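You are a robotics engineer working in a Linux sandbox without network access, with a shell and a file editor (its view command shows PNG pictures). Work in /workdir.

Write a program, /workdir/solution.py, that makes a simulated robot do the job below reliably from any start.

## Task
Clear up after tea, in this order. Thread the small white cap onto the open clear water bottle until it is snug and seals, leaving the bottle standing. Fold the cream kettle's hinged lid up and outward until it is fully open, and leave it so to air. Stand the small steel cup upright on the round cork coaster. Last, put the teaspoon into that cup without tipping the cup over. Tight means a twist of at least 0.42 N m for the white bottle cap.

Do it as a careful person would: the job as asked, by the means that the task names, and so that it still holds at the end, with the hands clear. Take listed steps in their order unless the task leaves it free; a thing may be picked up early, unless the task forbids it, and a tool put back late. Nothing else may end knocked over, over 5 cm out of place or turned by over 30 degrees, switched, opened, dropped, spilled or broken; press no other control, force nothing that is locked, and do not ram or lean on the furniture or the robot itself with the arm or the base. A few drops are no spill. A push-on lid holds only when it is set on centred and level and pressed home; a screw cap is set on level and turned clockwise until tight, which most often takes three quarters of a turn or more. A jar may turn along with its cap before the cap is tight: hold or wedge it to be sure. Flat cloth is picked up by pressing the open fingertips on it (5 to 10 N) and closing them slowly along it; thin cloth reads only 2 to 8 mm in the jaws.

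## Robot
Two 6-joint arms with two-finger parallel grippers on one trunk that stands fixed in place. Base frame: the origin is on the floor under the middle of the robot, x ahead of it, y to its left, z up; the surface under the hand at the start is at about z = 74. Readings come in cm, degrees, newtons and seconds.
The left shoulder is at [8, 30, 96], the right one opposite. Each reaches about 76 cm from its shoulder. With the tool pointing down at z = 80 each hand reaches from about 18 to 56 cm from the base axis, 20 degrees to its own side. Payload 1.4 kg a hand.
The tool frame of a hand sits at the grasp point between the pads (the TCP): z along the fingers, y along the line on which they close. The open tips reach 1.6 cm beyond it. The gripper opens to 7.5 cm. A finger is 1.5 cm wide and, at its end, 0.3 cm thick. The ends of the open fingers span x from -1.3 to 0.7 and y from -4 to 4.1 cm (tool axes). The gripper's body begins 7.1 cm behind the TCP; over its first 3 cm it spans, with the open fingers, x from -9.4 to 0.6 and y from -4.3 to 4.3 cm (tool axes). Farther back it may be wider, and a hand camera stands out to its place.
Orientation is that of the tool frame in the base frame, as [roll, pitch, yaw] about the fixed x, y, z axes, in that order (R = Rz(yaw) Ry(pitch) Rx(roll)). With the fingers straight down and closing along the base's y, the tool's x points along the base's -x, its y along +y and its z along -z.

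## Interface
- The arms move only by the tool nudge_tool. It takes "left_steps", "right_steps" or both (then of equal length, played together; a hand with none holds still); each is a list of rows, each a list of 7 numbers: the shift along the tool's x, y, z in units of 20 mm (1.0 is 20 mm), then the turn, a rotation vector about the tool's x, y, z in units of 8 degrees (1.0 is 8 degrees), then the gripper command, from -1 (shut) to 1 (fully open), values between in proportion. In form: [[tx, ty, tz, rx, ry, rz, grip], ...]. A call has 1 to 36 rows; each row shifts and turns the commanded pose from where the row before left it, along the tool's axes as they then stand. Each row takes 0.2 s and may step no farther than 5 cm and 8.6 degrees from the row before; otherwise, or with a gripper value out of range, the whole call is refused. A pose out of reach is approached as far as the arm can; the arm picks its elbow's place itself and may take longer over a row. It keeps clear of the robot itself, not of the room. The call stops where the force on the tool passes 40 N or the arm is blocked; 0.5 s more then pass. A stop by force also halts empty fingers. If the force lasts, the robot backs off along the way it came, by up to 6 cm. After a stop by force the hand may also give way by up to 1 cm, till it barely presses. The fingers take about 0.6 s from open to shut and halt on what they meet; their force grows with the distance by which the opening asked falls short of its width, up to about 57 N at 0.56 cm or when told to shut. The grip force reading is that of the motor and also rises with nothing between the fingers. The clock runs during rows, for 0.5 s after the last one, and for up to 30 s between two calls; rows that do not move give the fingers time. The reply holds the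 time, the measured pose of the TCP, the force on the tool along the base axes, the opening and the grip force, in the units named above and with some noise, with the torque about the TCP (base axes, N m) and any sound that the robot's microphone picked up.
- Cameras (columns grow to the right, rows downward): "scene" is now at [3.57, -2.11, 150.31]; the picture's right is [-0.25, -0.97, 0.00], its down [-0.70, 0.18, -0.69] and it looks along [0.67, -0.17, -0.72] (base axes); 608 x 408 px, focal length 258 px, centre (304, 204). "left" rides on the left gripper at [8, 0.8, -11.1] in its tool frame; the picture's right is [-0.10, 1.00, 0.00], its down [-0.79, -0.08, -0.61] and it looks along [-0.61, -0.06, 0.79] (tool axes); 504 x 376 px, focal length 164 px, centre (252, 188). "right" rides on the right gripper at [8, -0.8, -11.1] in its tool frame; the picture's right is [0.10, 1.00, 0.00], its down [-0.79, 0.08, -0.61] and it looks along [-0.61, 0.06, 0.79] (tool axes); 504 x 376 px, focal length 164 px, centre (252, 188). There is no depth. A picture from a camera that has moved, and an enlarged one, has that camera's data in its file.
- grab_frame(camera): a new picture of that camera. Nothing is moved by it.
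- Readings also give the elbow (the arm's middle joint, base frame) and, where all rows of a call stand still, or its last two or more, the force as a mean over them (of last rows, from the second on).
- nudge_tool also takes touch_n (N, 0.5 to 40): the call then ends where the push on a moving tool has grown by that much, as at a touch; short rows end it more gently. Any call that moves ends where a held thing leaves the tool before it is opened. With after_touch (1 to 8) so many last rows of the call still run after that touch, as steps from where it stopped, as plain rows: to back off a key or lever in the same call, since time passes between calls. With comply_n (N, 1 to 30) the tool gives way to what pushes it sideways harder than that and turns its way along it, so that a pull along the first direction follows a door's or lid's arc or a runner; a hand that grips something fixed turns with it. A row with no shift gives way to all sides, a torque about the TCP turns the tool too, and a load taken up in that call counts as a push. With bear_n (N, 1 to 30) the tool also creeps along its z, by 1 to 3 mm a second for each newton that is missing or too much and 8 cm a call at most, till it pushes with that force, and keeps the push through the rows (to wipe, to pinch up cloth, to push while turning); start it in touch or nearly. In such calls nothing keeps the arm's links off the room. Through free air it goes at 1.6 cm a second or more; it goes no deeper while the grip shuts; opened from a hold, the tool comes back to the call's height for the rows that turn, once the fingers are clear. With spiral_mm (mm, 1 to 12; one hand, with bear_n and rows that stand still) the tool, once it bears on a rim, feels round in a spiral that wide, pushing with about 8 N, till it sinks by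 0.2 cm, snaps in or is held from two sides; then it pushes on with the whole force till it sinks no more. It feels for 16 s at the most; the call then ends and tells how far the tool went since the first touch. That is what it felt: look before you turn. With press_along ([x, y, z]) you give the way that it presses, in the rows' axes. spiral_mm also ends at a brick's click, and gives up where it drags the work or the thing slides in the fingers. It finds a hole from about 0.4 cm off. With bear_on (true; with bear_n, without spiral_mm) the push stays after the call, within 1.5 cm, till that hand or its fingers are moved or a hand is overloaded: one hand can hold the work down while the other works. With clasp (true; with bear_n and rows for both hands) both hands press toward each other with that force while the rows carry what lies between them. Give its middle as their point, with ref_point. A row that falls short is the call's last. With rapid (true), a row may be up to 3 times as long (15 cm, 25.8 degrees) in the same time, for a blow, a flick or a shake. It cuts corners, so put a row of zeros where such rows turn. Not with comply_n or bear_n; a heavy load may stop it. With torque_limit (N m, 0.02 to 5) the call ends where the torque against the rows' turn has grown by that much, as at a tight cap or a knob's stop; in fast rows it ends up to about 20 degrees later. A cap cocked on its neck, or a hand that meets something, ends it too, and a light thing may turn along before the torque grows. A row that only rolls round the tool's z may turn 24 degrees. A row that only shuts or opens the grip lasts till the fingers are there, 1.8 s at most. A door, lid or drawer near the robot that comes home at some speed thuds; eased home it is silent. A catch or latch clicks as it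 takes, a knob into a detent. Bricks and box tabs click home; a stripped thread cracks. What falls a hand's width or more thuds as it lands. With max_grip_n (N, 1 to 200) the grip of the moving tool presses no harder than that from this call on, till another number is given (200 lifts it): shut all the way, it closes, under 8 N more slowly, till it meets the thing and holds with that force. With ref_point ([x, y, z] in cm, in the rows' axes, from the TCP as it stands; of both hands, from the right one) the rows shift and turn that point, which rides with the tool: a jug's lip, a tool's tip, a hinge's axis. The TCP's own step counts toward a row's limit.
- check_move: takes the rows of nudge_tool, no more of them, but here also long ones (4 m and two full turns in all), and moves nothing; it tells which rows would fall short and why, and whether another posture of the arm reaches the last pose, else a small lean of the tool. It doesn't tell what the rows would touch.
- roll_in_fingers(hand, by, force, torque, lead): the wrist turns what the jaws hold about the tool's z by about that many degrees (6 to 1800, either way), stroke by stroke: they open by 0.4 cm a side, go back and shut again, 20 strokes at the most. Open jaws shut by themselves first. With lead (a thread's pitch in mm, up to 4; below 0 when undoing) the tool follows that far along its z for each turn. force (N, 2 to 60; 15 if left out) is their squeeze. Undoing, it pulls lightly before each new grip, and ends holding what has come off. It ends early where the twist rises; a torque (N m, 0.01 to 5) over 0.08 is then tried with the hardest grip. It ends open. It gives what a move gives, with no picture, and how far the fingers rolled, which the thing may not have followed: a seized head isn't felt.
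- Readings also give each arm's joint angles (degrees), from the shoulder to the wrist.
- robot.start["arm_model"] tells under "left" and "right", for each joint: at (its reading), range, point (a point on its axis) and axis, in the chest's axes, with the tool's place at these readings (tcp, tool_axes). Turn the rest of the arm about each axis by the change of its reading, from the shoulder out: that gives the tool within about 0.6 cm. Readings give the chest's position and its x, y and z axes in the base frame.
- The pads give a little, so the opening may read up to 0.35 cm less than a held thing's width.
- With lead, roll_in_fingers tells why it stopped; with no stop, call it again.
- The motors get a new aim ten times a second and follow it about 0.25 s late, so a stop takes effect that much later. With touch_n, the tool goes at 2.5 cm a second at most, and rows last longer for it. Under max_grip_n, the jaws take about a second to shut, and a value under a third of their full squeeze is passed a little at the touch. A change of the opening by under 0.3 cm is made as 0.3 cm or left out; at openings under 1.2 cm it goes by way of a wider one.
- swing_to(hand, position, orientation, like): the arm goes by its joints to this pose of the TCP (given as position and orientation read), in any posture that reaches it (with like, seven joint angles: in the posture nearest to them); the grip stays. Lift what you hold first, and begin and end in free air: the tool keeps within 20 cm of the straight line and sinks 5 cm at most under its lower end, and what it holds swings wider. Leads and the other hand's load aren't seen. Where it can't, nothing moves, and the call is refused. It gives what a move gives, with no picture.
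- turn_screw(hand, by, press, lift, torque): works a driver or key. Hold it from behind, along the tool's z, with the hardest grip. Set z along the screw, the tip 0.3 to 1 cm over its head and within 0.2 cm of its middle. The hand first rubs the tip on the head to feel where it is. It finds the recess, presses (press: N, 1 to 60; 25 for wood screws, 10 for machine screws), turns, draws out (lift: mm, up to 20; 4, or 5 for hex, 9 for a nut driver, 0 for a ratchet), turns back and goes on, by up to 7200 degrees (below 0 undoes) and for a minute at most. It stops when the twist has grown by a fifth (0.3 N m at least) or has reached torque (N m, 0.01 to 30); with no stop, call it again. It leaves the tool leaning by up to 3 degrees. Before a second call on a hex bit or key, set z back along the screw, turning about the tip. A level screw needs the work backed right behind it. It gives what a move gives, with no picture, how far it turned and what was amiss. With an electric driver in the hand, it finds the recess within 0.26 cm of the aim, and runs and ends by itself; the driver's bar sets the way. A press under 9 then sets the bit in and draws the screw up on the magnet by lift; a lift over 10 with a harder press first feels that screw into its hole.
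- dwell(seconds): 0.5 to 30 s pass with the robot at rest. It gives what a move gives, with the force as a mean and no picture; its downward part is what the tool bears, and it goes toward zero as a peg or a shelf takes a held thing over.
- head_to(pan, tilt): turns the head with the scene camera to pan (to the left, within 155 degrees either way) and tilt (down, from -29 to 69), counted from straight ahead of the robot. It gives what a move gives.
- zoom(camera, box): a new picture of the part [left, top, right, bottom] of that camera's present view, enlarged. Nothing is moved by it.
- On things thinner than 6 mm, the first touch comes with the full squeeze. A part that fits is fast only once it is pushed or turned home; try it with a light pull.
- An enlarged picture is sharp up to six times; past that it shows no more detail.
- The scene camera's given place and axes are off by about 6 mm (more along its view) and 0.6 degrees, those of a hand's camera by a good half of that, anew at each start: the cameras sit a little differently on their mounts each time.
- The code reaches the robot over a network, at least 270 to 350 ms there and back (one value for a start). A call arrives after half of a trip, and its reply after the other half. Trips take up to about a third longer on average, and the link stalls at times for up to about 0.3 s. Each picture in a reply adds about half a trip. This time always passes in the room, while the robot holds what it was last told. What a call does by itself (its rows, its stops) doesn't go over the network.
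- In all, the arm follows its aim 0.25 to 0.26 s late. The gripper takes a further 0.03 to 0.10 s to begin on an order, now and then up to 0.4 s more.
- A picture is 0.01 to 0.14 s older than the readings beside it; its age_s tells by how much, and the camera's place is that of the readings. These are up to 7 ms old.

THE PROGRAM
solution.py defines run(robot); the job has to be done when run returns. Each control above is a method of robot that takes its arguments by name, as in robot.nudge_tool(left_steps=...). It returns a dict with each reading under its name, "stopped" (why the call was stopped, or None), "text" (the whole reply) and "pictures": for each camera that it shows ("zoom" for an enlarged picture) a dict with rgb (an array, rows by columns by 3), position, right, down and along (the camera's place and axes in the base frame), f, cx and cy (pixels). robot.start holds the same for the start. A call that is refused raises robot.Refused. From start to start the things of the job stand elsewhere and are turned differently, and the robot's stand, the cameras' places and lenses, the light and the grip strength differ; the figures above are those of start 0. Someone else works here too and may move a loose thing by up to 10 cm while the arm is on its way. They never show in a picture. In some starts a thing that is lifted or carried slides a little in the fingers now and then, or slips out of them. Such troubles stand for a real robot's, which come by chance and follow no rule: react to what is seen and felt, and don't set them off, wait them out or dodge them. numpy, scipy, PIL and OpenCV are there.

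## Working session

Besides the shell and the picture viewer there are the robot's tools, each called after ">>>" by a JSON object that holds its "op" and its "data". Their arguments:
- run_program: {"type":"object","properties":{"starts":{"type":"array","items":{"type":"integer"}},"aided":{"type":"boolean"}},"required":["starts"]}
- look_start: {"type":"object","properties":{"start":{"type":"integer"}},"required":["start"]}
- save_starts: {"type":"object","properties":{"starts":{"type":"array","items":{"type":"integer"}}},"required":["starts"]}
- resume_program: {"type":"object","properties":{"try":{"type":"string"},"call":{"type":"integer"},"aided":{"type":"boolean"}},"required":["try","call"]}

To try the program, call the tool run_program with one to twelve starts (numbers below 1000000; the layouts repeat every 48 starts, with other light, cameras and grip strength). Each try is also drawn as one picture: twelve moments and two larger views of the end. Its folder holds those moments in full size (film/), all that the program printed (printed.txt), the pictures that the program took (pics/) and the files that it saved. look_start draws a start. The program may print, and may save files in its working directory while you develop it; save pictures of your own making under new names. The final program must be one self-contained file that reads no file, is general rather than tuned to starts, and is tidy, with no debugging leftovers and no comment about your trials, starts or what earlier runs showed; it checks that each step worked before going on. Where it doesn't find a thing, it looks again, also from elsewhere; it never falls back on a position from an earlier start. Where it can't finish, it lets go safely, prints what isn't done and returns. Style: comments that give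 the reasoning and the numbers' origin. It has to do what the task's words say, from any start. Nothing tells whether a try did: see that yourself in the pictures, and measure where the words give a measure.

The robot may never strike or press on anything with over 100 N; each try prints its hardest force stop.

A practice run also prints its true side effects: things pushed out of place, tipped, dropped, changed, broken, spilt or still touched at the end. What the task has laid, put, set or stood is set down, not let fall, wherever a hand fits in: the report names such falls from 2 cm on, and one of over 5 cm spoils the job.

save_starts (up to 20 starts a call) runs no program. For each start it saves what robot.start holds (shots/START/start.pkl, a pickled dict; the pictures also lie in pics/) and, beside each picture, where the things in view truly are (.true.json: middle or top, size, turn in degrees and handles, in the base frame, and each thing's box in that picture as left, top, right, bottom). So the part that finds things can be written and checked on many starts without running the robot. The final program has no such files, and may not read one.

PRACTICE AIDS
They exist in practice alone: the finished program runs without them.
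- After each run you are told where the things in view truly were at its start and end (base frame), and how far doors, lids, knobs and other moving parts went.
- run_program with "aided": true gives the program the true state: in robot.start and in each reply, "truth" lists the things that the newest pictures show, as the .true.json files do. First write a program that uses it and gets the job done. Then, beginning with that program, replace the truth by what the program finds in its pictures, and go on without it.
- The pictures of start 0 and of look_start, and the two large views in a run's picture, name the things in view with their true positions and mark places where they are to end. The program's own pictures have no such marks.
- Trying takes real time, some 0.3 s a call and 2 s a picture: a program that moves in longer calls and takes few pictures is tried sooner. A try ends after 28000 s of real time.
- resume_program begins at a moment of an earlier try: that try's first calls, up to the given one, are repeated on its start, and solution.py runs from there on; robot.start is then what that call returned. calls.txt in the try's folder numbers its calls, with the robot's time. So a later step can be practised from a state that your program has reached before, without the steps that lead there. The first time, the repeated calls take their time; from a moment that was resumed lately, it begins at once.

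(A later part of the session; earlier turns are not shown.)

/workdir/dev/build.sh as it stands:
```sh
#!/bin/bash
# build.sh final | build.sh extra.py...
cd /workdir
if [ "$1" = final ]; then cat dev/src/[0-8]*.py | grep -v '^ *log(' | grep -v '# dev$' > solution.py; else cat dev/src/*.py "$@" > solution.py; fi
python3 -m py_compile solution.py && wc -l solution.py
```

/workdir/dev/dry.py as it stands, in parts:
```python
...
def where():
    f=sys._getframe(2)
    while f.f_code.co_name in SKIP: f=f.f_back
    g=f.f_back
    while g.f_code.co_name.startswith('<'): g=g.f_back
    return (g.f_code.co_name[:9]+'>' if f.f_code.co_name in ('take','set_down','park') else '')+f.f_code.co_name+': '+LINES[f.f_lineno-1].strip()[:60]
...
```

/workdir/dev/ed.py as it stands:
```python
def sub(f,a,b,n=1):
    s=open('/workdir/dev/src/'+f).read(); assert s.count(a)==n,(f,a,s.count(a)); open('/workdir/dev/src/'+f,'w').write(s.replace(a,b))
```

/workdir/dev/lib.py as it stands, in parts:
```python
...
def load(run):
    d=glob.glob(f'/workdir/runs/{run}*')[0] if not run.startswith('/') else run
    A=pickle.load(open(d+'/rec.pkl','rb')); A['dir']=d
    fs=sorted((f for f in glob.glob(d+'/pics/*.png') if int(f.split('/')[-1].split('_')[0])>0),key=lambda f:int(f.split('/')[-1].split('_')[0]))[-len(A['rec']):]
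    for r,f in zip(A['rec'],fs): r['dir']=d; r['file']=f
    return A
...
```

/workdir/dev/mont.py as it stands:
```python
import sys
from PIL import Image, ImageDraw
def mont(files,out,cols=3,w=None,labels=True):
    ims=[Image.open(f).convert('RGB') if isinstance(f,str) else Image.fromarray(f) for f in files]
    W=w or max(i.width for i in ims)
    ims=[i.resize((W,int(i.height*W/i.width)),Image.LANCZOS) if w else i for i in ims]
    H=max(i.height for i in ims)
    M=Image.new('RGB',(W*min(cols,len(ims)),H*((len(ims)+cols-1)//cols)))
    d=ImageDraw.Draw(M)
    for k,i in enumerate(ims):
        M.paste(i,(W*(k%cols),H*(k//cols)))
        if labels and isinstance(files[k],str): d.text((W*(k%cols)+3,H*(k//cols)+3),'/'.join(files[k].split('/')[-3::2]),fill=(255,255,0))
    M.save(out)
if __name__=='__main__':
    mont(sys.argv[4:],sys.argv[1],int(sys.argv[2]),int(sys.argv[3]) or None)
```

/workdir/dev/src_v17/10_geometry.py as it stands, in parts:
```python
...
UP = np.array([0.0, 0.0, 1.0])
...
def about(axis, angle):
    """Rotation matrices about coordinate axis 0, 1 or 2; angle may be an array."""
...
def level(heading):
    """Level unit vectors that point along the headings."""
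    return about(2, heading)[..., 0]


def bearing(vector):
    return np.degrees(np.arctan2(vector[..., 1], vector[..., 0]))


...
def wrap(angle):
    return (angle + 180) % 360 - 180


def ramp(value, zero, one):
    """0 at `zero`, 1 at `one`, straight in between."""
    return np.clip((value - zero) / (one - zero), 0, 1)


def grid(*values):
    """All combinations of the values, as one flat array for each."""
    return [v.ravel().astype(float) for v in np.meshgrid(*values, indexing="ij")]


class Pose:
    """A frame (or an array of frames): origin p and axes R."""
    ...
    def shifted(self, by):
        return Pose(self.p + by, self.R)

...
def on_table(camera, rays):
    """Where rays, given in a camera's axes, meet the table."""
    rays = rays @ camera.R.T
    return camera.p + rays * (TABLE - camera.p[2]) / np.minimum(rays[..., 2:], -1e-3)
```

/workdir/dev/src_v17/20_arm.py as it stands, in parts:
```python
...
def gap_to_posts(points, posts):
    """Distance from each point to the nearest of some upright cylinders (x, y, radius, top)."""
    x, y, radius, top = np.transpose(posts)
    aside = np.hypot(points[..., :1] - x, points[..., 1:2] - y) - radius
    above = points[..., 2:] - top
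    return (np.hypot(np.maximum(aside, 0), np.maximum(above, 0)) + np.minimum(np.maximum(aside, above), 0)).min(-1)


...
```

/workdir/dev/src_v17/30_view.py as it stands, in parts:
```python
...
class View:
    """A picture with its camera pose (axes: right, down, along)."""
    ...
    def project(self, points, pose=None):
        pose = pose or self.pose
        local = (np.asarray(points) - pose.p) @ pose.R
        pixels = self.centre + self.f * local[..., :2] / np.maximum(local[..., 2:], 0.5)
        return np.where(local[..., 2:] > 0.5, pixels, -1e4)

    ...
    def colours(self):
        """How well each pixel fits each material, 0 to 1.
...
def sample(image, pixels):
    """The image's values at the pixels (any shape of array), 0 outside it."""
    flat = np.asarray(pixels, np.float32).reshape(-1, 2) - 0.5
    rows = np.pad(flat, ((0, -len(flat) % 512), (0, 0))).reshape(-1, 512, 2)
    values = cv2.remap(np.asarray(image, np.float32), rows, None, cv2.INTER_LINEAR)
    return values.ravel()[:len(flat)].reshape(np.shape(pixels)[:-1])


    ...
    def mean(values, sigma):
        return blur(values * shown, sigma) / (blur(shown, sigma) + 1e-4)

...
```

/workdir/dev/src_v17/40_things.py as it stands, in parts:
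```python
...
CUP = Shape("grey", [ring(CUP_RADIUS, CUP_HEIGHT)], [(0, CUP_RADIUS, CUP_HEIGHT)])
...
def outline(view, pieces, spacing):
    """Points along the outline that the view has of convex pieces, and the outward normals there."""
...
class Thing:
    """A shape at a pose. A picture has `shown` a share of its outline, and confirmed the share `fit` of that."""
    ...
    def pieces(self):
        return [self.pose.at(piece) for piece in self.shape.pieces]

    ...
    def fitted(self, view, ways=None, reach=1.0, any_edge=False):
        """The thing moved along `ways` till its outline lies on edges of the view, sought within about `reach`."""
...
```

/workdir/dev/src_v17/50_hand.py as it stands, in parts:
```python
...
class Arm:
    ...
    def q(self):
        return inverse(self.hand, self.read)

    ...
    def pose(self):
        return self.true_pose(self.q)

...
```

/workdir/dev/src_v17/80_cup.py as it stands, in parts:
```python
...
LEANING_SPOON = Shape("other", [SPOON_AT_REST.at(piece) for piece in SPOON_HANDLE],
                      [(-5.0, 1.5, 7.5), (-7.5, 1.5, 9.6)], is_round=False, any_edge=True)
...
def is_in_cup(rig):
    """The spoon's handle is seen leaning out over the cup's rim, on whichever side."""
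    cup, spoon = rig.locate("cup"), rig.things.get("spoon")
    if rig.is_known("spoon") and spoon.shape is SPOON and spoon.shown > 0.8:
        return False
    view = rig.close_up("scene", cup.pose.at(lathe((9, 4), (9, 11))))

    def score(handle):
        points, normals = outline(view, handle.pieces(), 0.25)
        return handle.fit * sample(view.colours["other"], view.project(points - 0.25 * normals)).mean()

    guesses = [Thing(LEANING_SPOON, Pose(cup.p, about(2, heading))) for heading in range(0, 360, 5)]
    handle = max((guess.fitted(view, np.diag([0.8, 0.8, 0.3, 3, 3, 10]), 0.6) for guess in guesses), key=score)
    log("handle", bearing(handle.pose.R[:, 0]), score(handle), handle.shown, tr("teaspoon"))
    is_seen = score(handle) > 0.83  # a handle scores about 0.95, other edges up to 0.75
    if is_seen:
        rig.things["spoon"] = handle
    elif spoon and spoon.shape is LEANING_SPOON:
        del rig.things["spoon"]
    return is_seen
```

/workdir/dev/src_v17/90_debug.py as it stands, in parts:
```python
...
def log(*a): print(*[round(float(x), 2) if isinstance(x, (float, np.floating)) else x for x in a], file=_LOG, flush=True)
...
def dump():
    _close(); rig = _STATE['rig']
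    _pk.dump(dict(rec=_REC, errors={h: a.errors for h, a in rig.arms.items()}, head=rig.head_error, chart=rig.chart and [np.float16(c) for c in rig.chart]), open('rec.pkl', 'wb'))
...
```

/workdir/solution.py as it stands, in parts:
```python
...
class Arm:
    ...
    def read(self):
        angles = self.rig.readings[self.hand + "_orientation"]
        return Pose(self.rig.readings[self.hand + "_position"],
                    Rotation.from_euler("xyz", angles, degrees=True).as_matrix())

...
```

>>> {"op": "run_program", "data": {"starts": [583,501,7,20], "aided": true}}

```text
start 583: the program ran to its end; ended at 1631 s after 1043 calls; force stops 0; side effects: none; picture: runs/084_start583/film.png
truly, at the start (base frame, cm): water bottle middle [47.9, 19.0, 82.9], turned 147.0 degrees; kettle lid middle [69.5, -4.9, 93.9], turned to -0.0 degrees (shut 0.0, open 82.0); steel cup middle [57.3, -26.0, 76.6], turned 154.0 degrees; coaster middle [54.8, -2.4, 74.3], turned 3.0 degrees; teaspoon middle [30.5, -10.5, 74.7], turned -151.0 degrees; white bottle cap middle [59.2, 21.0, 74.8], turned -180.0 degrees; battery middle [60.5, -51.0, 74.5], turned 90.0 degrees; battery middle [63.0, -51.0, 74.5], turned -100.0 degrees; used battery box middle [58.0, -60.5, 76.2], turned -180.0 degrees; wipe pack lid middle [74.5, 41.5, 79.0], turned to -0.0 degrees (shut 0.0, open 150.0); wet wipe pack middle [74.5, 41.5, 76.6], turned 112.0 degrees; kettle switch middle [74.7, -14.7, 76.2], turned to -0.0 degrees (shut 0.0, open 14.0); kettle middle [72.3, -5.0, 83.8], turned 0.0 degrees; drying cloth middle [77.9, -37.2, 74.1], its own corners [[88.5, -21.3, 74.2], [62.9, -26.3, 74.5], [67.7, -52.2, 74.1], [93.2, -47.1, 74.3]], 100% lying open
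truly, at the end (base frame, cm): water bottle middle [48.0, 19.1, 82.9], turned 148.0 degrees; kettle lid middle [74.4, -4.9, 99.6], turned to 81.7 degrees (shut 0.0, open 82.0); steel cup middle [54.6, -2.3, 77.2], turned -125.0 degrees; coaster middle [54.8, -2.4, 74.3], turned 3.0 degrees; teaspoon middle [55.7, 0.3, 79.4], turned -115.0 degrees; white bottle cap middle [48.0, 19.1, 91.3], turned 171.0 degrees; battery middle [60.5, -51.0, 74.5], turned 90.0 degrees; used battery box middle [58.0, -60.5, 76.2], turned -180.0 degrees; battery middle [63.0, -51.0, 74.5], turned -100.0 degrees
truly, parts that move: kettle lid turns from 0 (shut) to 82 (open) degrees: -0 at the start, -0 to 82 on the way, 81.7 at the end; wipe pack lid turns from 0 (shut) to 150 (open) degrees: -0 at the start, -0 to -0 on the way, -0 at the end; kettle switch turns from 0 (shut) to 14 (open) degrees: -0 at the start, -0 to -0 on the way, 0 at the end
Setback: the spoon isn't to be seen.
Setback: the spoon isn't to be seen.
Setback: the spoon isn't to be seen.
Setback: the spoon isn't to be seen.
Setback: the spoon isn't to be seen.
Setback: the spoon isn't to be seen.
Setback: the spoon isn't to be seen.
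Setback: the spoon isn't to be seen.
Setback: the spoon isn't to be seen.
Setback: the spoon isn't to be seen.
Setback: the spoon isn't to be seen.
Not done: put the spoon into the cup.

start 501: the program ran to its end; ended at 599 s after 398 calls; force stops 0; side effects: none; picture: runs/084_start501/film.png
truly, at the start (base frame, cm): water bottle middle [44.6, 7.3, 82.9], turned 152.0 degrees; kettle lid middle [64.6, 8.1, 93.9], turned to -0.0 degrees (shut 0.0, open 82.0); steel cup middle [59.2, -20.6, 76.6], turned -69.0 degrees; coaster middle [50.3, -3.2, 74.3], turned -55.0 degrees; teaspoon middle [33.9, -6.5, 74.7], turned -58.0 degrees; white bottle cap middle [38.9, 19.1, 74.8], turned -135.0 degrees; wipe pack lid middle [37.5, 53.8, 79.0], turned to -0.0 degrees (shut 0.0, open 150.0); wet wipe pack middle [37.4, 53.7, 76.6], turned 157.0 degrees; steel flask middle [63.0, 52.9, 84.6], turned 105.0 degrees; kettle middle [66.6, 10.0, 83.8], turned 45.0 degrees; blue bottle cap middle [76.2, 32.2, 89.8], turned -135.0 degrees; frosted bottle middle [76.2, 32.2, 82.1], turned -135.0 degrees; white strainer collar middle [55.5, 64.5, 75.8], turned -135.0 degrees; crumpled wipe middle [48.7, 71.2, 74.8], its own corners [[51.7, 77.5, 74.5], [43.8, 73.5, 75.0], [44.7, 64.2, 74.9], [55.6, 76.0, 74.3]], 51% lying open; kettle switch middle [75.1, 4.9, 76.2], turned to -0.0 degrees (shut 0.0, open 14.0)
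truly, at the end (base frame, cm): water bottle middle [44.6, 7.6, 82.9], turned 152.0 degrees; kettle lid middle [68.1, 11.6, 99.6], turned to 82.0 degrees (shut 0.0, open 82.0); steel cup middle [49.6, -3.5, 77.2], turned -63.0 degrees; coaster middle [50.3, -3.2, 74.3], turned -55.0 degrees; teaspoon middle [52.5, -4.0, 79.4], turned 178.0 degrees; wipe pack lid middle [37.5, 53.8, 79.0], turned to -0.0 degrees (shut 0.0, open 150.0); wet wipe pack middle [37.4, 53.7, 76.6], turned 157.0 degrees; white bottle cap middle [44.6, 7.6, 91.3], turned -168.0 degrees; steel flask middle [63.0, 52.9, 84.6], turned 105.0 degrees
truly, parts that move: kettle lid turns from 0 (shut) to 82 (open) degrees: -0 at the start, -0 to 82 on the way, 82 at the end; wipe pack lid turns from 0 (shut) to 150 (open) degrees: -0 at the start, -0 to -0 on the way, -0 at the end; kettle switch turns from 0 (shut) to 14 (open) degrees: -0 at the start, -0 to -0 on the way, 0 at the end
All is done.

start 7: the program ran to its end; ended at 670 s after 441 calls; force stops 0; side effects: none; picture: runs/084_start7/film.png
truly, at the start (base frame, cm): water bottle middle [47.9, 19.0, 82.9], turned 147.0 degrees; kettle lid middle [69.5, -4.9, 93.9], turned to -0.0 degrees (shut 0.0, open 82.0); steel cup middle [57.3, -26.0, 76.6], turned 154.0 degrees; coaster middle [54.8, -2.4, 74.3], turned 3.0 degrees; teaspoon middle [30.5, -10.5, 74.7], turned -151.0 degrees; white bottle cap middle [59.2, 21.0, 74.8], turned -180.0 degrees; battery middle [60.5, -51.0, 74.5], turned 90.0 degrees; used battery box middle [58.0, -60.5, 76.2], turned -180.0 degrees; wipe pack lid middle [74.5, 41.5, 79.0], turned to -0.0 degrees (shut 0.0, open 150.0); wet wipe pack middle [74.5, 41.5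, 76.6], turned 112.0 degrees; kettle switch middle [74.7, -14.7, 76.2], turned to -0.0 degrees (shut 0.0, open 14.0); kettle middle [72.3, -5.0, 83.8], turned 0.0 degrees; drying cloth middle [77.9, -37.2, 74.1], its own corners [[88.5, -21.3, 74.2], [62.9, -26.3, 74.5], [67.7, -52.2, 74.1], [93.2, -47.1, 74.3]], 100% lying open
truly, at the end (base frame, cm): water bottle middle [48.0, 19.1, 82.9], turned 148.0 degrees; kettle lid middle [74.4, -5.0, 99.6], turned to 81.8 degrees (shut 0.0, open 82.0); steel cup middle [54.6, -2.9, 77.2], turned -124.0 degrees; coaster middle [54.8, -2.4, 74.3], turned 3.0 degrees; teaspoon middle [55.5, 0.0, 79.5], turned -105.0 degrees; white bottle cap middle [48.0, 19.1, 91.3], turned 147.0 degrees; battery middle [60.5, -51.0, 74.5], turned 90.0 degrees; used battery box middle [58.0, -60.5, 76.2], turned -180.0 degrees
truly, parts that move: kettle lid turns from 0 (shut) to 82 (open) degrees: -0 at the start, -0 to 82 on the way, 81.8 at the end; wipe pack lid turns from 0 (shut) to 150 (open) degrees: -0 at the start, -0 to -0 on the way, -0 at the end; kettle switch turns from 0 (shut) to 14 (open) degrees: -0 at the start, -0 to -0 on the way, 0 at the end
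All is done.

start 20: the program ran to its end; ended at 641 s after 416 calls; force stops 0; side effects: none; picture: runs/084_start20/film.png
truly, at the start (base frame, cm): water bottle middle [46.3, -0.1, 82.9], turned 60.0 degrees; kettle lid middle [61.4, -9.9, 93.9], turned to -0.0 degrees (shut 0.0, open 82.0); steel cup middle [52.8, -35.9, 76.6], turned 29.0 degrees; coaster middle [44.5, -12.8, 74.3], turned -112.0 degrees; teaspoon middle [33.4, -16.0, 74.7], turned 90.0 degrees; white bottle cap middle [51.1, 16.0, 74.8], turned -180.0 degrees; kettle switch middle [66.6, -19.7, 76.2], turned to -0.0 degrees (shut 0.0, open 14.0); kettle middle [64.2, -10.0, 83.8], turned 0.0 degrees; battery middle [65.5, -56.0, 74.5], turned 90.0 degrees; battery middle [68.0, -56.0, 74.5], turned -100.0 degrees; wipe pack lid middle [79.5, 36.5, 79.0], turned to -0.0 degrees (shut 0.0, open 150.0); wet wipe pack middle [79.5, 36.5, 76.6], turned 112.0 degrees; used battery box middle [63.0, -65.5, 76.2], turned -180.0 degrees
truly, at the end (base frame, cm): water bottle middle [46.4, 0.1, 82.9], turned 60.0 degrees; kettle lid middle [66.3, -9.8, 99.6], turned to 81.7 degrees (shut 0.0, open 82.0); steel cup middle [44.2, -13.0, 77.2], turned 30.0 degrees; coaster middle [44.5, -12.8, 74.3], turned -113.0 degrees; teaspoon middle [45.7, -15.5, 79.4], turned 120.0 degrees; white bottle cap middle [46.4, 0.1, 91.3], turned 63.0 degrees
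truly, parts that move: kettle lid turns from 0 (shut) to 82 (open) degrees: -0 at the start, -0 to 82 on the way, 81.7 at the end; kettle switch turns from 0 (shut) to 14 (open) degrees: -0 at the start, -0 to -0 on the way, 0 at the end; wipe pack lid turns from 0 (shut) to 150 (open) degrees: -0 at the start, -0 to -0 on the way, -0 at the end
All is done.
```

```bash
cd /workdir; for s in 583 501 7 20; do echo == $s; grep -h "^FORCED\|^put back\|^handle\|^kettle turn\|^spoon plan\|SETBACK" runs/084_start$s/log.txt | cut -c1-170 | head -32; done; cat dev/sh.py; cat dev/lib.py
```

```text
== 583
kettle turn -0.07 0.88 0.7 far 0.57
FORCED along -2.3
FORCED before spoon teaspoon:[30.5, -10.5, 74.7] y-151.0 t0
put back spoon 4.0 -2.0 10.81 0.91 1.3
FORCED aimed spoon [ 34.09 -12.8   74.  ]
FORCED after spoon [ 33.82 -12.79  74.  ] True teaspoon:[34.4, -12.5, 74.7] y-151.0 t0
FORCED along 4.4
FORCED before spoon teaspoon:[34.4, -12.5, 74.7] y-151.0 t0
FORCED SETBACK the spoon isn't where it was
FORCED lean -20
FORCED before cap white bottle cap:[59.2, 21.0, 74.8] y-180.0 t0
put back cap 2.0 -8.0 9.01 0.94 1.65
FORCED aimed cap [61.05 12.79 74.  ]
FORCED after cap [61.05 12.89 74.  ] True white bottle cap:[61.2, 13.1, 74.8] y179.0 t0
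FORCED before cup steel cup:[57.3, -26.0, 76.6] y154.0 t0
put back cup -6.0 2.0 8.1 0.97 1.7
FORCED after cup steel cup:[50.4, -24.3, 76.6] y152.0 t0
spoon plan right 180.0 0.0 -105.0
handle -114.71 0.77 1.0 teaspoon:[55.7, 0.3, 79.4] y-115.0 t40
SETBACK the spoon isn't to be seen
handle -112.81 0.83 1.0 teaspoon:[55.7, 0.3, 79.4] y-115.0 t40
SETBACK the spoon isn't to be seen
handle -113.48 0.8 1.0 teaspoon:[55.7, 0.3, 79.4] y-115.0 t40
SETBACK the spoon isn't to be seen
handle -113.09 0.78 1.0 teaspoon:[55.7, 0.3, 79.4] y-115.0 t40
SETBACK the spoon isn't to be seen
handle -111.54 0.76 1.0 teaspoon:[55.7, 0.3, 79.4] y-115.0 t40
SETBACK the spoon isn't to be seen
handle -113.02 0.79 1.0 teaspoon:[55.7, 0.3, 79.4] y-115.0 t40
SETBACK the spoon isn't to be seen
handle -113.4 0.78 1.0 teaspoon:[55.7, 0.3, 79.4] y-115.0 t40
SETBACK the spoon isn't to be seen
== 501
kettle turn 45.65 0.9 0.84 far 0.65
FORCED along 4.4
FORCED before spoon teaspoon:[33.9, -6.5, 74.7] y-58.0 t0
put back spoon -2.0 8.0 8.41 0.93 1.3
FORCED aimed spoon [32.04  1.68 74.  ]
FORCED after spoon [31.84  1.61 74.  ] True teaspoon:[31.8, 1.4, 74.7] y-58.0 t0
FORCED along 2.2
FORCED before spoon teaspoon:[31.8, 1.4, 74.7] y-58.0 t0
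put back spoon 0.0 0.0 8.62 0.93 1.3
FORCED aimed spoon [31.82  1.63 74.  ]
FORCED after spoon [31.89  1.49 74.  ] True teaspoon:[31.8, 1.3, 74.7] y-58.0 t0
FORCED lean 45
FORCED before cap white bottle cap:[38.9, 19.1, 74.8] y-135.0 t0
put back cap -4.0 -4.0 6.94 0.92 1.65
FORCED aimed cap [34.89 15.47 74.  ]
FORCED after cap [34.99 15.43 74.  ] True white bottle cap:[35.0, 15.1, 74.8] y-135.0 t0
FORCED before cup steel cup:[59.2, -20.6, 76.6] y-69.0 t0
put back cup -6.0 0.0 8.94 0.93 1.7
FORCED after cup steel cup:[53.0, -20.4, 76.6] y-66.0 t0
spoon plan right 180.0 0.0 -180.0
handle 179.11 0.94 1.0 teaspoon:[52.5, -4.0, 79.4] y178.0 t40
== 7
kettle turn -0.32 0.92 0.74 far 0.5
FORCED along 2.2
FORCED before spoon teaspoon:[30.5, -10.5, 74.7] y-151.0 t0
put back spoon 4.0 -2.0 10.89 0.9 1.3
FORCED aimed spoon [ 34.   -12.68  74.  ]
FORCED after spoon [ 33.93 -12.32  74.  ] True teaspoon:[34.5, -12.1, 74.7] y-152.0 t5
FORCED along -2.3
FORCED before spoon teaspoon:[34.5, -12.1, 74.7] y-152.0 t5
put back spoon 0.0 0.0 11.22 0.89 1.3
FORCED aimed spoon [ 33.66 -12.72  74.  ]
FORCED after spoon [ 34.04 -12.61  74.  ] True teaspoon:[34.6, -12.4, 74.7] y-153.0 t5
FORCED lean 25
FORCED before cap white bottle cap:[59.2, 21.0, 74.8] y-180.0 t0
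put back cap -2.0 14.0 12.96 0.98 1.65
FORCED aimed cap [56.98 35.1  74.  ]
FORCED after cap [57.35 35.27 74.  ] True white bottle cap:[57.5, 35.1, 74.8] y-180.0 t0
FORCED before cup steel cup:[57.3, -26.0, 76.6] y154.0 t0
put back cup -6.0 2.0 13.29 0.97 1.7
FORCED after cup steel cup:[49.8, -24.4, 76.6] y150.0 t0
spoon plan right 180.0 0.0 -105.0
handle -104.49 0.94 1.0 teaspoon:[55.5, 0.0, 79.5] y-105.0 t41
== 20
kettle turn -0.3 0.96 0.59 far 0.49
FORCED along -2.3
FORCED before spoon teaspoon:[33.4, -16.0, 74.7] y90.0 t0
FORCED SETBACK the spoon isn't where it was
FORCED along 4.4
FORCED before spoon teaspoon:[33.4, -6.6, 74.7] y90.0 t0
put back spoon 2.0 8.0 6.39 0.9 1.3
FORCED aimed spoon [35.43  1.3  74.  ]
FORCED after spoon [35.6   1.47 74.  ] True teaspoon:[35.3, 1.6, 74.7] y89.0 t5
FORCED lean -20
FORCED before cap white bottle cap:[51.1, 16.0, 74.8] y-180.0 t0
put back cap -8.0 0.0 8.09 0.97 1.65
FORCED aimed cap [43.56 16.01 74.  ]
FORCED after cap [43.4  15.87 74.  ] True white bottle cap:[43.0, 15.9, 74.8] y180.0 t0
FORCED before cup steel cup:[52.8, -35.9, 76.6] y29.0 t0
put back cup -6.0 2.0 12.53 0.97 1.7
FORCED after cup steel cup:[46.4, -34.1, 76.6] y30.0 t0
spoon plan left 180.0 0.0 120.0
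handle 119.65 0.95 1.0 teaspoon:[45.7, -15.5, 79.4] y120.0 t40
"""sh.py run first_call [last_call] : montage of the program's pictures"""
exec(open('/workdir/dev/lib.py').read())
A=load(sys.argv[1]); a=int(sys.argv[2]); b=int(sys.argv[3]) if len(sys.argv)>3 else 9999
cams=sys.argv[4].split(',') if len(sys.argv)>4 else ['left','right','scene']
ims=[]
for r in A['rec']:
    if a<=r['n']<=b and r['cam'] in cams:
        im=np.array(Image.open(r['file']).convert('RGB'))
        if 'draw' in r:
            for x in r['draw'][0]: cv2.circle(im,(int(x[0]),int(x[1])),1,(0,255,0),-1)
            for x in r['draw'][1]: cv2.circle(im,(int(x[0]),int(x[1])),1,(0,120,255),-1)
        im=cv2.resize(im,(456,int(456*im.shape[0]/im.shape[1])),interpolation=cv2.INTER_AREA)
        cv2.putText(im,f"{r['n']} {r['cam']} {r.get('note','')}",(3,14),0,0.45,(255,255,0),1); ims.append(im)
mont(ims[:16],'/workdir/dev/v.png',4,456); print(len(ims))
"""loads the source parts into one namespace for offline tests"""
import glob,pickle,sys,time,json
import numpy as np
np.set_printoptions(suppress=True,linewidth=170,precision=2)
exec(compile(''.join(open(_f).read() for _f in sorted(glob.glob('/workdir/dev/src/[0-8]*.py'))),'src','exec'))
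def log(*a): pass
def tr(*a): return ""
sys.path.insert(0,'/workdir/dev')
from mont import mont
def readpose(r,h): return Pose(r[h+'_position'],Rotation.from_euler('xyz',r[h+'_orientation'],degrees=True).as_matrix())
from PIL import Image
def load(run):
    d=glob.glob(f'/workdir/runs/{run}*')[0] if not run.startswith('/') else run
    A=pickle.load(open(d+'/rec.pkl','rb')); A['dir']=d
    fs=sorted((f for f in glob.glob(d+'/pics/*.png') if int(f.split('/')[-1].split('_')[0])>0),key=lambda f:int(f.split('/')[-1].split('_')[0]))[-len(A['rec']):]
    for r,f in zip(A['rec'],fs): r['dir']=d; r['file']=f
    return A
def viewof(r):
    f=r['file']; R=r['given'][1]
    v=View(dict(rgb=np.array(Image.open(f).convert('RGB')),f=r['f'],cx=r['centre'][0],cy=r['centre'][1],position=r['given'][0],right=R[:,0],down=R[:,1],along=R[:,2]))
    v.pose=Pose(*r['pose']); v.wood_tint=r['wood']; v.seen=cv2.imdecode(r['seen'],0).astype(np.float32); return v
def draw(view,things,scale=1,reach=0.25,any_edge=True):
    im=cv2.resize(view.rgb,None,fx=scale,fy=scale,interpolation=cv2.INTER_CUBIC).copy()
    for t in things:
        p,n,o,_=t.edges(view,reach,any_edge)
        for a in view.project(p): cv2.circle(im,tuple(int(v) for v in a*scale),1,(0,255,0),-1)
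        for a in view.project((p+n*o[:,None])[o<9]): cv2.circle(im,tuple(int(v) for v in a*scale),1,(0,120,255),-1)
    return im
NAMES={'kettle':'kettle','bottle':'water bottle','coaster':'coaster','cup':'steel cup','spoon':'teaspoon','cap':'white bottle cap'}
def truthxy(T,n):
    t=T[NAMES[n]]; c=np.array(t['centre'][:2])
    if n=='kettle': c=c-3.15*level(t['yaw'])[:2]
    return c,t['yaw']
RUNS=['009_start3']+[f'010_start{k}' for k in (49,55,58,60,63,69,76,83)]
```

```bash
cd /workdir; cp dev/final_v17.py solution.py; cat > dev/h1.py <<'EOF'
exec(open('/workdir/dev/lib.py').read())
ims=[]
for run in ('084_start583','084_start7'):
    A=load(run)
    rs=[r for r in A['rec'] if 'is_in_cup' in r['by'] and r['by'][1]=='is_in_cup']
    print(run,len(rs),[r['n'] for r in rs])
    for r in rs[:2]:
        ims.append(np.array(Image.open(r['file']).convert('RGB')))
mont(ims,'/workdir/dev/v.png',3,608)
EOF
python3 dev/h1.py
```

```text
084_start583 12 [414, 472, 529, 586, 643, 700, 758, 815, 872, 929, 986, 1043]
084_start7 1 [441]
```

View /workdir/dev/v.png

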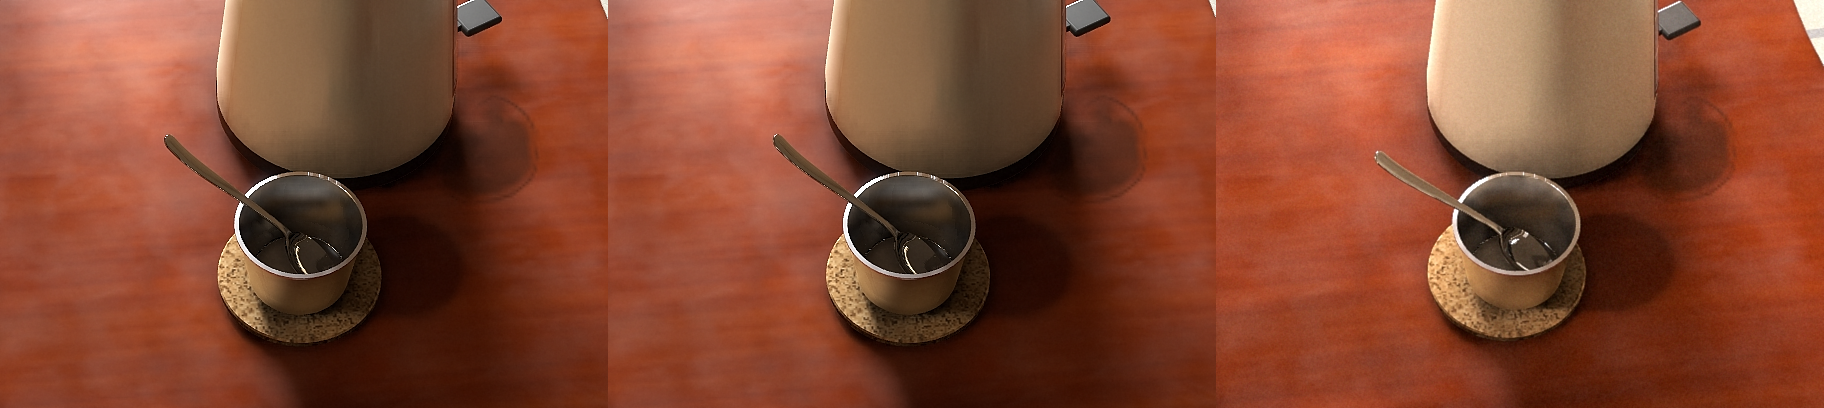

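```bash
cd /workdir && cat > dev/h2.py <<'EOF'
exec(open('/workdir/dev/lib.py').read())
import os
S=[]
for d in sorted(glob.glob('/workdir/runs/*')):
    if not os.path.exists(d+'/rec.pkl') or int(d.split('/')[-1][:3])<28: continue
    try: A=load(d)
    except Exception as e: print(d,e); continue
    rs=A['rec']; k=0
    for i,r in enumerate(rs):
        if 'by' in r and r['by'][:2]==['close_up','is_in_cup'] and 'file' in r and 'teaspoon' in r['truth'] and 'steel cup' in r['truth']:
            cups=[q for q in rs[:i] if q.get('name')=='cup' and q.get('fit',0)>0.6]
            if not cups: continue
            k+=1
            if k>3: break
            S.append(dict(r=r,cup=cups[-1]['thing'][0],run=d.split('/')[-1],inn=r['truth']['teaspoon']['centre'][2]>78))
pickle.dump(S,open('/workdir/dev/handles.pkl','wb'))
print(len(S),sum(s['inn'] for s in S))
print([(s['run'],s['r']['n']) for s in S if not s['inn']])
EOF
OMP_NUM_THREADS=1 python3 dev/h2.py
```

```text
13 13
[]
```

```bash
cd /workdir && ls runs | cut -c1-3 | uniq -c | awk '{printf "%s:%s ", $2,$1}'; echo; ls runs/*/rec.pkl | cut -c6-8 | uniq -c | awk '{printf "%s:%s ", $2,$1}'; echo; grep -h "^handle" runs/0[4-8]*/log.txt | awk '{print $3}' | sort | uniq -c | awk '{printf "%s:%s ", $2,$1}'; python3 - <<'EOF'
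import pickle
S=pickle.load(open('/workdir/dev/handles.pkl','rb'))
print([s['run'] for s in S])
EOF
ls runs/081_start605/pics | tail -4; cat runs/081_start605/pics/$(ls runs/081_start605/pics | grep json | tail -1)
```

```text
002:1 004:1 005:1 006:1 007:2 008:1 009:1 010:8 011:1 012:2 013:1 014:1 015:2 016:2 017:2 018:2 019:4 020:1 021:2 022:2 023:3 024:12 025:1 026:6 027:1 028:1 029:2 030:6 031:6 032:6 033:1 034:6 035:3 036:3 037:3 038:3 039:3 040:6 041:1 042:1 043:1 044:1 045:6 046:6 047:6 048:4 049:6 050:1 051:6 052:6 053:6 054:6 055:6 056:2 057:1 058:1 059:1 060:1 061:1 062:1 063:4 064:6 065:2 066:4 067:6 068:1 069:1 070:6 071:6 072:1 073:1 074:1 075:6 076:1 077:1 079:1 080:6 081:12 082:1 083:1 084:4 
007:2 008:1 009:1 010:8 011:1 013:1 014:1 015:2 016:2 017:2 018:2 019:4 020:1 021:2 022:2 023:3 024:5 026:6 027:1 029:2 030:6 031:6 032:6 034:6 035:3 036:3 037:3 038:3 039:3 040:6 042:1 043:1 044:1 045:6 046:6 047:6 048:4 049:6 051:6 052:6 053:6 054:6 056:2 058:1 059:1 060:1 061:1 062:1 063:4 064:6 065:2 066:4 070:6 080:6 083:1 084:4 
0.75:1 0.76:1 0.77:1 0.78:4 0.79:2 0.8:2 0.81:2 0.83:4 0.84:1 0.89:1 0.9:1 0.91:1 0.92:3 0.93:7 0.94:16 0.95:6 0.96:30 0.98:7 ['080_start501', '080_start528', '080_start548', '080_start559', '080_start569', '080_start573', '083_start603', '084_start20', '084_start501', '084_start583', '084_start583', '084_start583', '084_start7']
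368_zoom.json
368_zoom.png
369_zoom.json
369_zoom.png
{"position": [2.95, -0.01, 149.08], "right": [-0.0009, -1.0, 0.0], "down": [-0.8192, 0.0007, -0.5735], "along": [0.5735, -0.0005, -0.8192], "f": 1554.2, "cx": 367.5, "cy": 139.7, "age_s": 0.031}
```

```bash
cd /workdir && grep -H "^handle" runs/0[4-8]*/log.txt | awk '$3<0.92' | cut -c1-120 | head -30; python3 - <<'EOF'
exec(open('/workdir/dev/lib.py').read())
for run in ('070','054','045','034'):
    A=load(run)
    print(run,[tuple(r['by'][:3]) for r in A['rec'][-3:]], 'teaspoon' in A['rec'][-1]['truth'])
EOF
```

```text
runs/040_start25/log.txt:handle 178.56 0.83 1.0 teaspoon:[46.6, -5.7, 79.4] y179.0 t40
runs/046_start15/log.txt:handle -58.74 0.89 1.0 teaspoon:[42.1, -4.2, 79.4] y-62.0 t40
runs/049_start104/log.txt:handle 86.24 0.9 1.0 
runs/049_start96/log.txt:handle 179.41 0.83 1.0 
runs/052_start168/log.txt:handle 148.05 0.84 1.0 
runs/053_start213/log.txt:handle -83.87 0.79 1.0 
runs/053_start213/log.txt:handle -83.21 0.81 1.0 
runs/053_start213/log.txt:handle -84.39 0.83 1.0 
runs/054_start211/log.txt:handle -86.0 0.91 1.0 
runs/084_start583/log.txt:handle -114.71 0.77 1.0 teaspoon:[55.7, 0.3, 79.4] y-115.0 t40
runs/084_start583/log.txt:handle -112.81 0.83 1.0 teaspoon:[55.7, 0.3, 79.4] y-115.0 t40
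runs/084_start583/log.txt:handle -113.48 0.8 1.0 teaspoon:[55.7, 0.3, 79.4] y-115.0 t40
runs/084_start583/log.txt:handle -113.09 0.78 1.0 teaspoon:[55.7, 0.3, 79.4] y-115.0 t40
runs/084_start583/log.txt:handle -111.54 0.76 1.0 teaspoon:[55.7, 0.3, 79.4] y-115.0 t40
runs/084_start583/log.txt:handle -113.02 0.79 1.0 teaspoon:[55.7, 0.3, 79.4] y-115.0 t40
runs/084_start583/log.txt:handle -113.4 0.78 1.0 teaspoon:[55.7, 0.3, 79.4] y-115.0 t40
runs/084_start583/log.txt:handle -112.65 0.81 1.0 teaspoon:[55.7, 0.3, 79.4] y-115.0 t40
runs/084_start583/log.txt:handle -113.77 0.8 1.0 teaspoon:[55.7, 0.3, 79.4] y-115.0 t40
runs/084_start583/log.txt:handle -112.83 0.78 1.0 teaspoon:[55.7, 0.3, 79.4] y-115.0 t40
runs/084_start583/log.txt:handle -112.93 0.75 1.0 teaspoon:[55.7, 0.3, 79.4] y-115.0 t40
runs/084_start583/log.txt:handle -112.2 0.78 1.0 teaspoon:[55.7, 0.3, 79.4] y-115.0 t40
070 [('close_up', 'look', 'spot'), ('close_up', 'see_lid', 'is_open'), ('close_up', 'is_in_cup', 'run')] True
054 [('close_up', 'look', 'spot'), ('close_up', 'see_lid', 'is_open'), ('close_up', 'is_in_cup', 'run')] False
045 [('close_up', 'look', 'spot'), ('close_up', 'see_lid', 'is_open'), ('close_up', 'is_in_cup', 'run')] True
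034 [('close_up', 'look', 'spot'), ('close_up', 'see_lid', 'is_open'), ('close_up', 'see_handle', 'is_in_cup')] True
```

```bash
cd /workdir && for d in runs/*; do n=$(ls $d/pics 2>/dev/null | wc -l); [ $n -gt 20 ] && echo -n "$(basename $d | cut -c1-3) "; done | tr ' ' '\n' | uniq -c | awk '{printf "%s:%s ", $2,$1}'
```

```text
080:6 081:12 083:1 084:4 
```

```bash
cd /workdir && cat > dev/h3.py <<'EOF'
exec(open('/workdir/dev/lib.py').read())
import os,re
out=[]
for d in sorted(glob.glob('/workdir/runs/08[0134]*')):
    fs=sorted(glob.glob(d+'/pics/*.png'),key=lambda f:int(f.split('/')[-1].split('_')[0]))
    if 'start583' in d and '084' in d: f=[r for r in load(d)['rec'] if r['n']==414][0]['file']
    elif '081' in d and ('583' in d or '603' in d): continue
    else: f=fs[-1]
    j=json.load(open(f[:-3]+'json')); j['rgb']=np.array(Image.open(f).convert('RGB')); v=View(j)
    c=on_table(v.pose.shifted(-7*UP),np.r_[(v.size/2-v.centre)/v.f,1])
    dx,dy=grid(np.arange(-3,3,.4),np.arange(-3,3,.4))
    cup=max((Thing(CUP,Pose(c+[a,b,0.6],np.eye(3))).fitted(v) for a in (-1.5,0,1.5) for b in (-1,0,1)),key=lambda t:t.fit)
    hs=[Thing(LEANING_SPOON,Pose(cup.p,about(2,h))).fitted(v,np.diag([0.8,0.8,0.3,3,3,10]),0.6) for h in range(0,360,5)]
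    def parts(h):
        p,n=outline(v,h.pieces(),0.25)
        i,o=v.project(p-0.25*n),v.project(p+0.3*n)
        dp=sample(v.pale,i)-sample(v.pale,o); dl=sample(v.tint[...,2],i)-sample(v.tint[...,2],o)
        dr=sample(v.tint[...,0],o)-sample(v.tint[...,0],i)
        return [h.fit,h.fit*sample(v.colours['other'],i).mean(),h.fit*ramp(sample(v.tint[...,0],i)-v.wood_tint[0],-.1,-.3).mean(),h.fit*ramp(dr,0,.2).mean()]
    P=np.array([parts(h) for h in hs]); k=P[:,1].argmax()
    far=np.array([abs(wrap(bearing(h.pose.R[:,0])-bearing(hs[k].pose.R[:,0])))>25 for h in hs])
    print(d[-12:],round(cup.fit,2),round(bearing(hs[k].pose.R[:,0])),P[k],P[far].max(0),flush=True); out.append(np.r_[P[k],P[far].max(0)])
out=np.array(out); print(out[:,:4].min(0),out[:,4:].max(0))
EOF
OMP_NUM_THREADS=1 python3 dev/h3.py
```

```text
080_start501 0.98 164 [0.96 0.96 0.96 0.89] [0.76 0.56 0.57 0.14]
080_start528 0.97 135 [0.96 0.96 0.96 0.85] [0.64 0.5  0.55 0.13]
080_start548 0.97 134 [0.96 0.96 0.96 0.9 ] [0.67 0.53 0.55 0.12]
080_start559 0.98 118 [0.95 0.95 0.95 0.88] [0.8  0.6  0.64 0.21]
080_start569 0.96 167 [0.94 0.94 0.94 0.88] [0.7  0.53 0.55 0.15]
080_start573 0.98 135 [0.96 0.96 0.96 0.9 ] [0.79 0.57 0.61 0.18]
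081_start579 0.97 148 [0.95 0.95 0.95 0.88] [0.8  0.54 0.55 0.14]
081_start581 0.97 70 [0.96 0.96 0.96 0.84] [0.71 0.66 0.68 0.16]
081_start582 0.96 138 [0.96 0.96 0.96 0.83] [0.62 0.56 0.56 0.11]
081_start589 0.99 -119 [0.96 0.96 0.96 0.91] [0.71 0.48 0.5  0.18]
081_start597 0.97 169 [0.94 0.94 0.94 0.86] [0.71 0.53 0.56 0.11]
081_start598 0.98 -106 [0.9  0.9  0.9  0.83] [0.75 0.53 0.55 0.17]
081_start600 0.97 -175 [0.93 0.93 0.93 0.73] [0.72 0.48 0.6  0.13]
081_start605 0.97 -101 [0.96 0.96 0.96 0.87] [0.82 0.51 0.57 0.2 ]
081_start616 0.96 -103 [0.96 0.96 0.96 0.85] [0.62 0.59 0.62 0.14]
081_start622 0.98 -105 [0.94 0.94 0.94 0.87] [0.71 0.39 0.56 0.12]
083_start603 0.97 135 [0.96 0.96 0.96 0.9 ] [0.56 0.55 0.56 0.12]
/084_start20 0.98 119 [0.95 0.95 0.95 0.87] [0.72 0.56 0.56 0.14]
084_start501 0.97 179 [0.96 0.96 0.96 0.88] [0.69 0.58 0.58 0.14]
084_start583 0.94 -112 [0.81 0.8  0.81 0.73] [0.76 0.47 0.5  0.26]
s/084_start7 0.83 -104 [0.94 0.94 0.94 0.86] [0.85 0.53 0.53 0.2 ]
[0.81 0.8  0.81 0.73] [0.85 0.66 0.68 0.26]
```

```bash
cd /workdir && python3 - <<'EOF'
exec(open('dev/ed.py').read())
sub('80_cup.py','''        points, normals = outline(view, handle.pieces(), 0.25)
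        return handle.fit * sample(view.colours["other"], view.project(points - 0.25 * normals)).mean()
''','''        """Its outline lies on edges, and within that it is neither wood nor as red as what lies beside it."""
        points, normals = outline(view, handle.pieces(), 0.25)
        inside, outside = (view.project(points + way * normals) for way in (-0.25, 0.3))
        less_red = ramp(sample(view.tint[..., 0], outside) - sample(view.tint[..., 0], inside), 0, 0.2)
        return handle.fit * np.mean([sample(view.colours["other"], inside), less_red])
''')
sub('80_cup.py','is_seen = score(handle) > 0.83  # a handle scores about 0.95, other edges up to 0.75','is_seen = score(handle) > 0.5  # a handle scores 0.6 to 0.9, by what lies behind it; other edges up to 0.4')
EOF
cat > dev/x62.py <<'EOF'
# steps 3 and 4 only, with the handle set before the kettle or bottle as seen by the head
STEPS = STEPS[2:]
_hr = handle_room
_MODE = [0]
def handle_room(rig, heading):
    room = _hr(rig, heading)
    cup = rig.things["cup"].p; head = rig.whole["scene"].pose.p
    posts = [p for n in ("kettle", "bottle") for p in rig.things[n].posts()]
    cover = 0
    for r in (5, 6.5, 8):
        pt = cup + r * (UP - level(heading)) + UP
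        cover = cover + (np.min([gap_to_posts(pt - s * (head - pt), posts) for s in np.linspace(0, (r + 1) / 66, 8)], 0) < 0)
    log("cover", _MODE[0], np.unique(heading[(cover >= _MODE[0]) & (room > 0.3)]))
    return np.where(cover >= _MODE[0], room, -1)
_ps = plan_spoon
def plan_spoon(rig):
    for m in (3, 2, 1):
        _MODE[0] = m
        with suppress(Setback): return _ps(rig)
    _MODE[0] = 0
    return _ps(rig)
ROUNDS = 6
EOF
dev/build.sh dev/x62.py; python3 - <<'EOF'
import json,glob,numpy as np
for s in range(48):
    f=glob.glob(f'/workdir/shots/{s}/pics/*scene.true.json')
    if not f: continue
    T=json.load(open(f[0])); T=T if isinstance(T,list) else T.get('things',T)
    T={t['name']:t for t in T}
    try: c=np.array(T['coaster']['centre'][:2]); print(s,c,(np.array(T['kettle lid']['centre'][:2])-c).round(),(np.array(T['water bottle']['centre'][:2])-c).round(),end=' | ')
    except KeyError as e: pass
EOF
```

```text
1986 solution.py
0 [47.6 -8.7] [18. -1.] [-2. 11.] | 1 [44.1  5. ] [20. -5.] [-0. 20.] | 2 [ 46.6 -14.1] [19.  4.] [10. 18.] | 3 [51.3 -4.7] [13. 13.] [-10.  13.] | 4 [45.3  0.8] [16. -1.] [-6. 23.] | 5 [45.  -6.5] [17.  2.] [-6. 15.] | 6 [52.2 -4. ] [20. -1.] [-2. 19.] | 7 [54.8 -2.4] [15. -3.] [-7. 21.] | 8 [44.4 -5.8] [17.  5.] [14. 19.] | 9 [42.4 -7.6] [19. -1.] [-1. 23.] | 10 [50.5 -4.1] [16. -1.] [10. 16.] | 11 [42.3 -3.1] [19. -4.] [-2. 22.] | 12 [51.4  3.8] [16. -4.] [11. 14.] | 13 [57.  -1.2] [15. -4.] [-9. 11.] | 14 [47.9  5. ] [ 18. -10.] [-6. 17.] | 15 [44.  -6.9] [26. -3.] [ 6. 25.] | 16 [49.   3.3] [17. -4.] [-6. 20.] | 17 [ 43.6 -10.9] [18.  3.] [-9. 16.] | 18 [ 54.2 -13.9] [18.  4.] [ 0. 25.] | 19 [ 54.4 -10. ] [16.  0.] [-4. 19.] | 20 [ 44.5 -12.8] [17.  3.] [ 2. 13.] | 21 [50.3 -3.2] [14. 11.] [-6. 10.] | 22 [ 49.1 -10.1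] [17.  5.] [ 4. 19.] | 23 [ 49.8 -10.4] [16.  3.] [ 9. 18.] | 24 [51.9 -0.1] [19. -5.] [-4. 11.] | 25 [43.9 -6.2] [17.  1.] [14. 15.] | 26 [47.6  4. ] [17. -9.] [-12.   4.] | 27 [ 46.1 -14. ] [19.  4.] [ 0. 29.] | 28 [41.5 -6.5] [17.  2.] [-13.  21.] | 29 [46.5  3.5] [15. -3.] [-11.  17.] | 30 [40.4 -0.6] [29. -4.] [16. 13.] | 31 [ 53.2 -11.2] [15.  6.] [-4. 22.] | 32 [52.8 -3.5] [19. -1.] [ 9. 14.] | 33 [49.5  4. ] [17. -4.] [-11.  12.] | 34 [49.3 -6.7] [17.  1.] [-3. 29.] | 35 [39.2  4.3] [ 17. -11.] [-12.   6.] | 36 [45.4  2.6] [26. -8.] [16. 10.] | 37 [44.  -5.9] [17. -0.] [ 1. 18.] | 38 [40.3  7.2] [ 18. -12.] [-6. 14.] | 39 [43.4 -6.5] [18. -3.] [ 7. 13.] | 40 [44.1 -6.8] [18. -3.] [-7. 18.] | 41 [46.  -6.3] [23.  1.] [ 4. 12.] | 42 [ 33.6 -20.8] [28. 11.] [19. 24.] | 43 [ 48.3 -15. ] [14.  5.] [-9. 22.] | 44 [49.  -6.2] [16. -4.] [-10.  14.] | 45 [ 53.9 -13.7] [16.  4.] [-3. 16.] | 46 [53.1 -5.2] [18. -0.] [-7. 24.] | 47 [45.  -4.6] [16.  1.] [-8. 22.] | 
```

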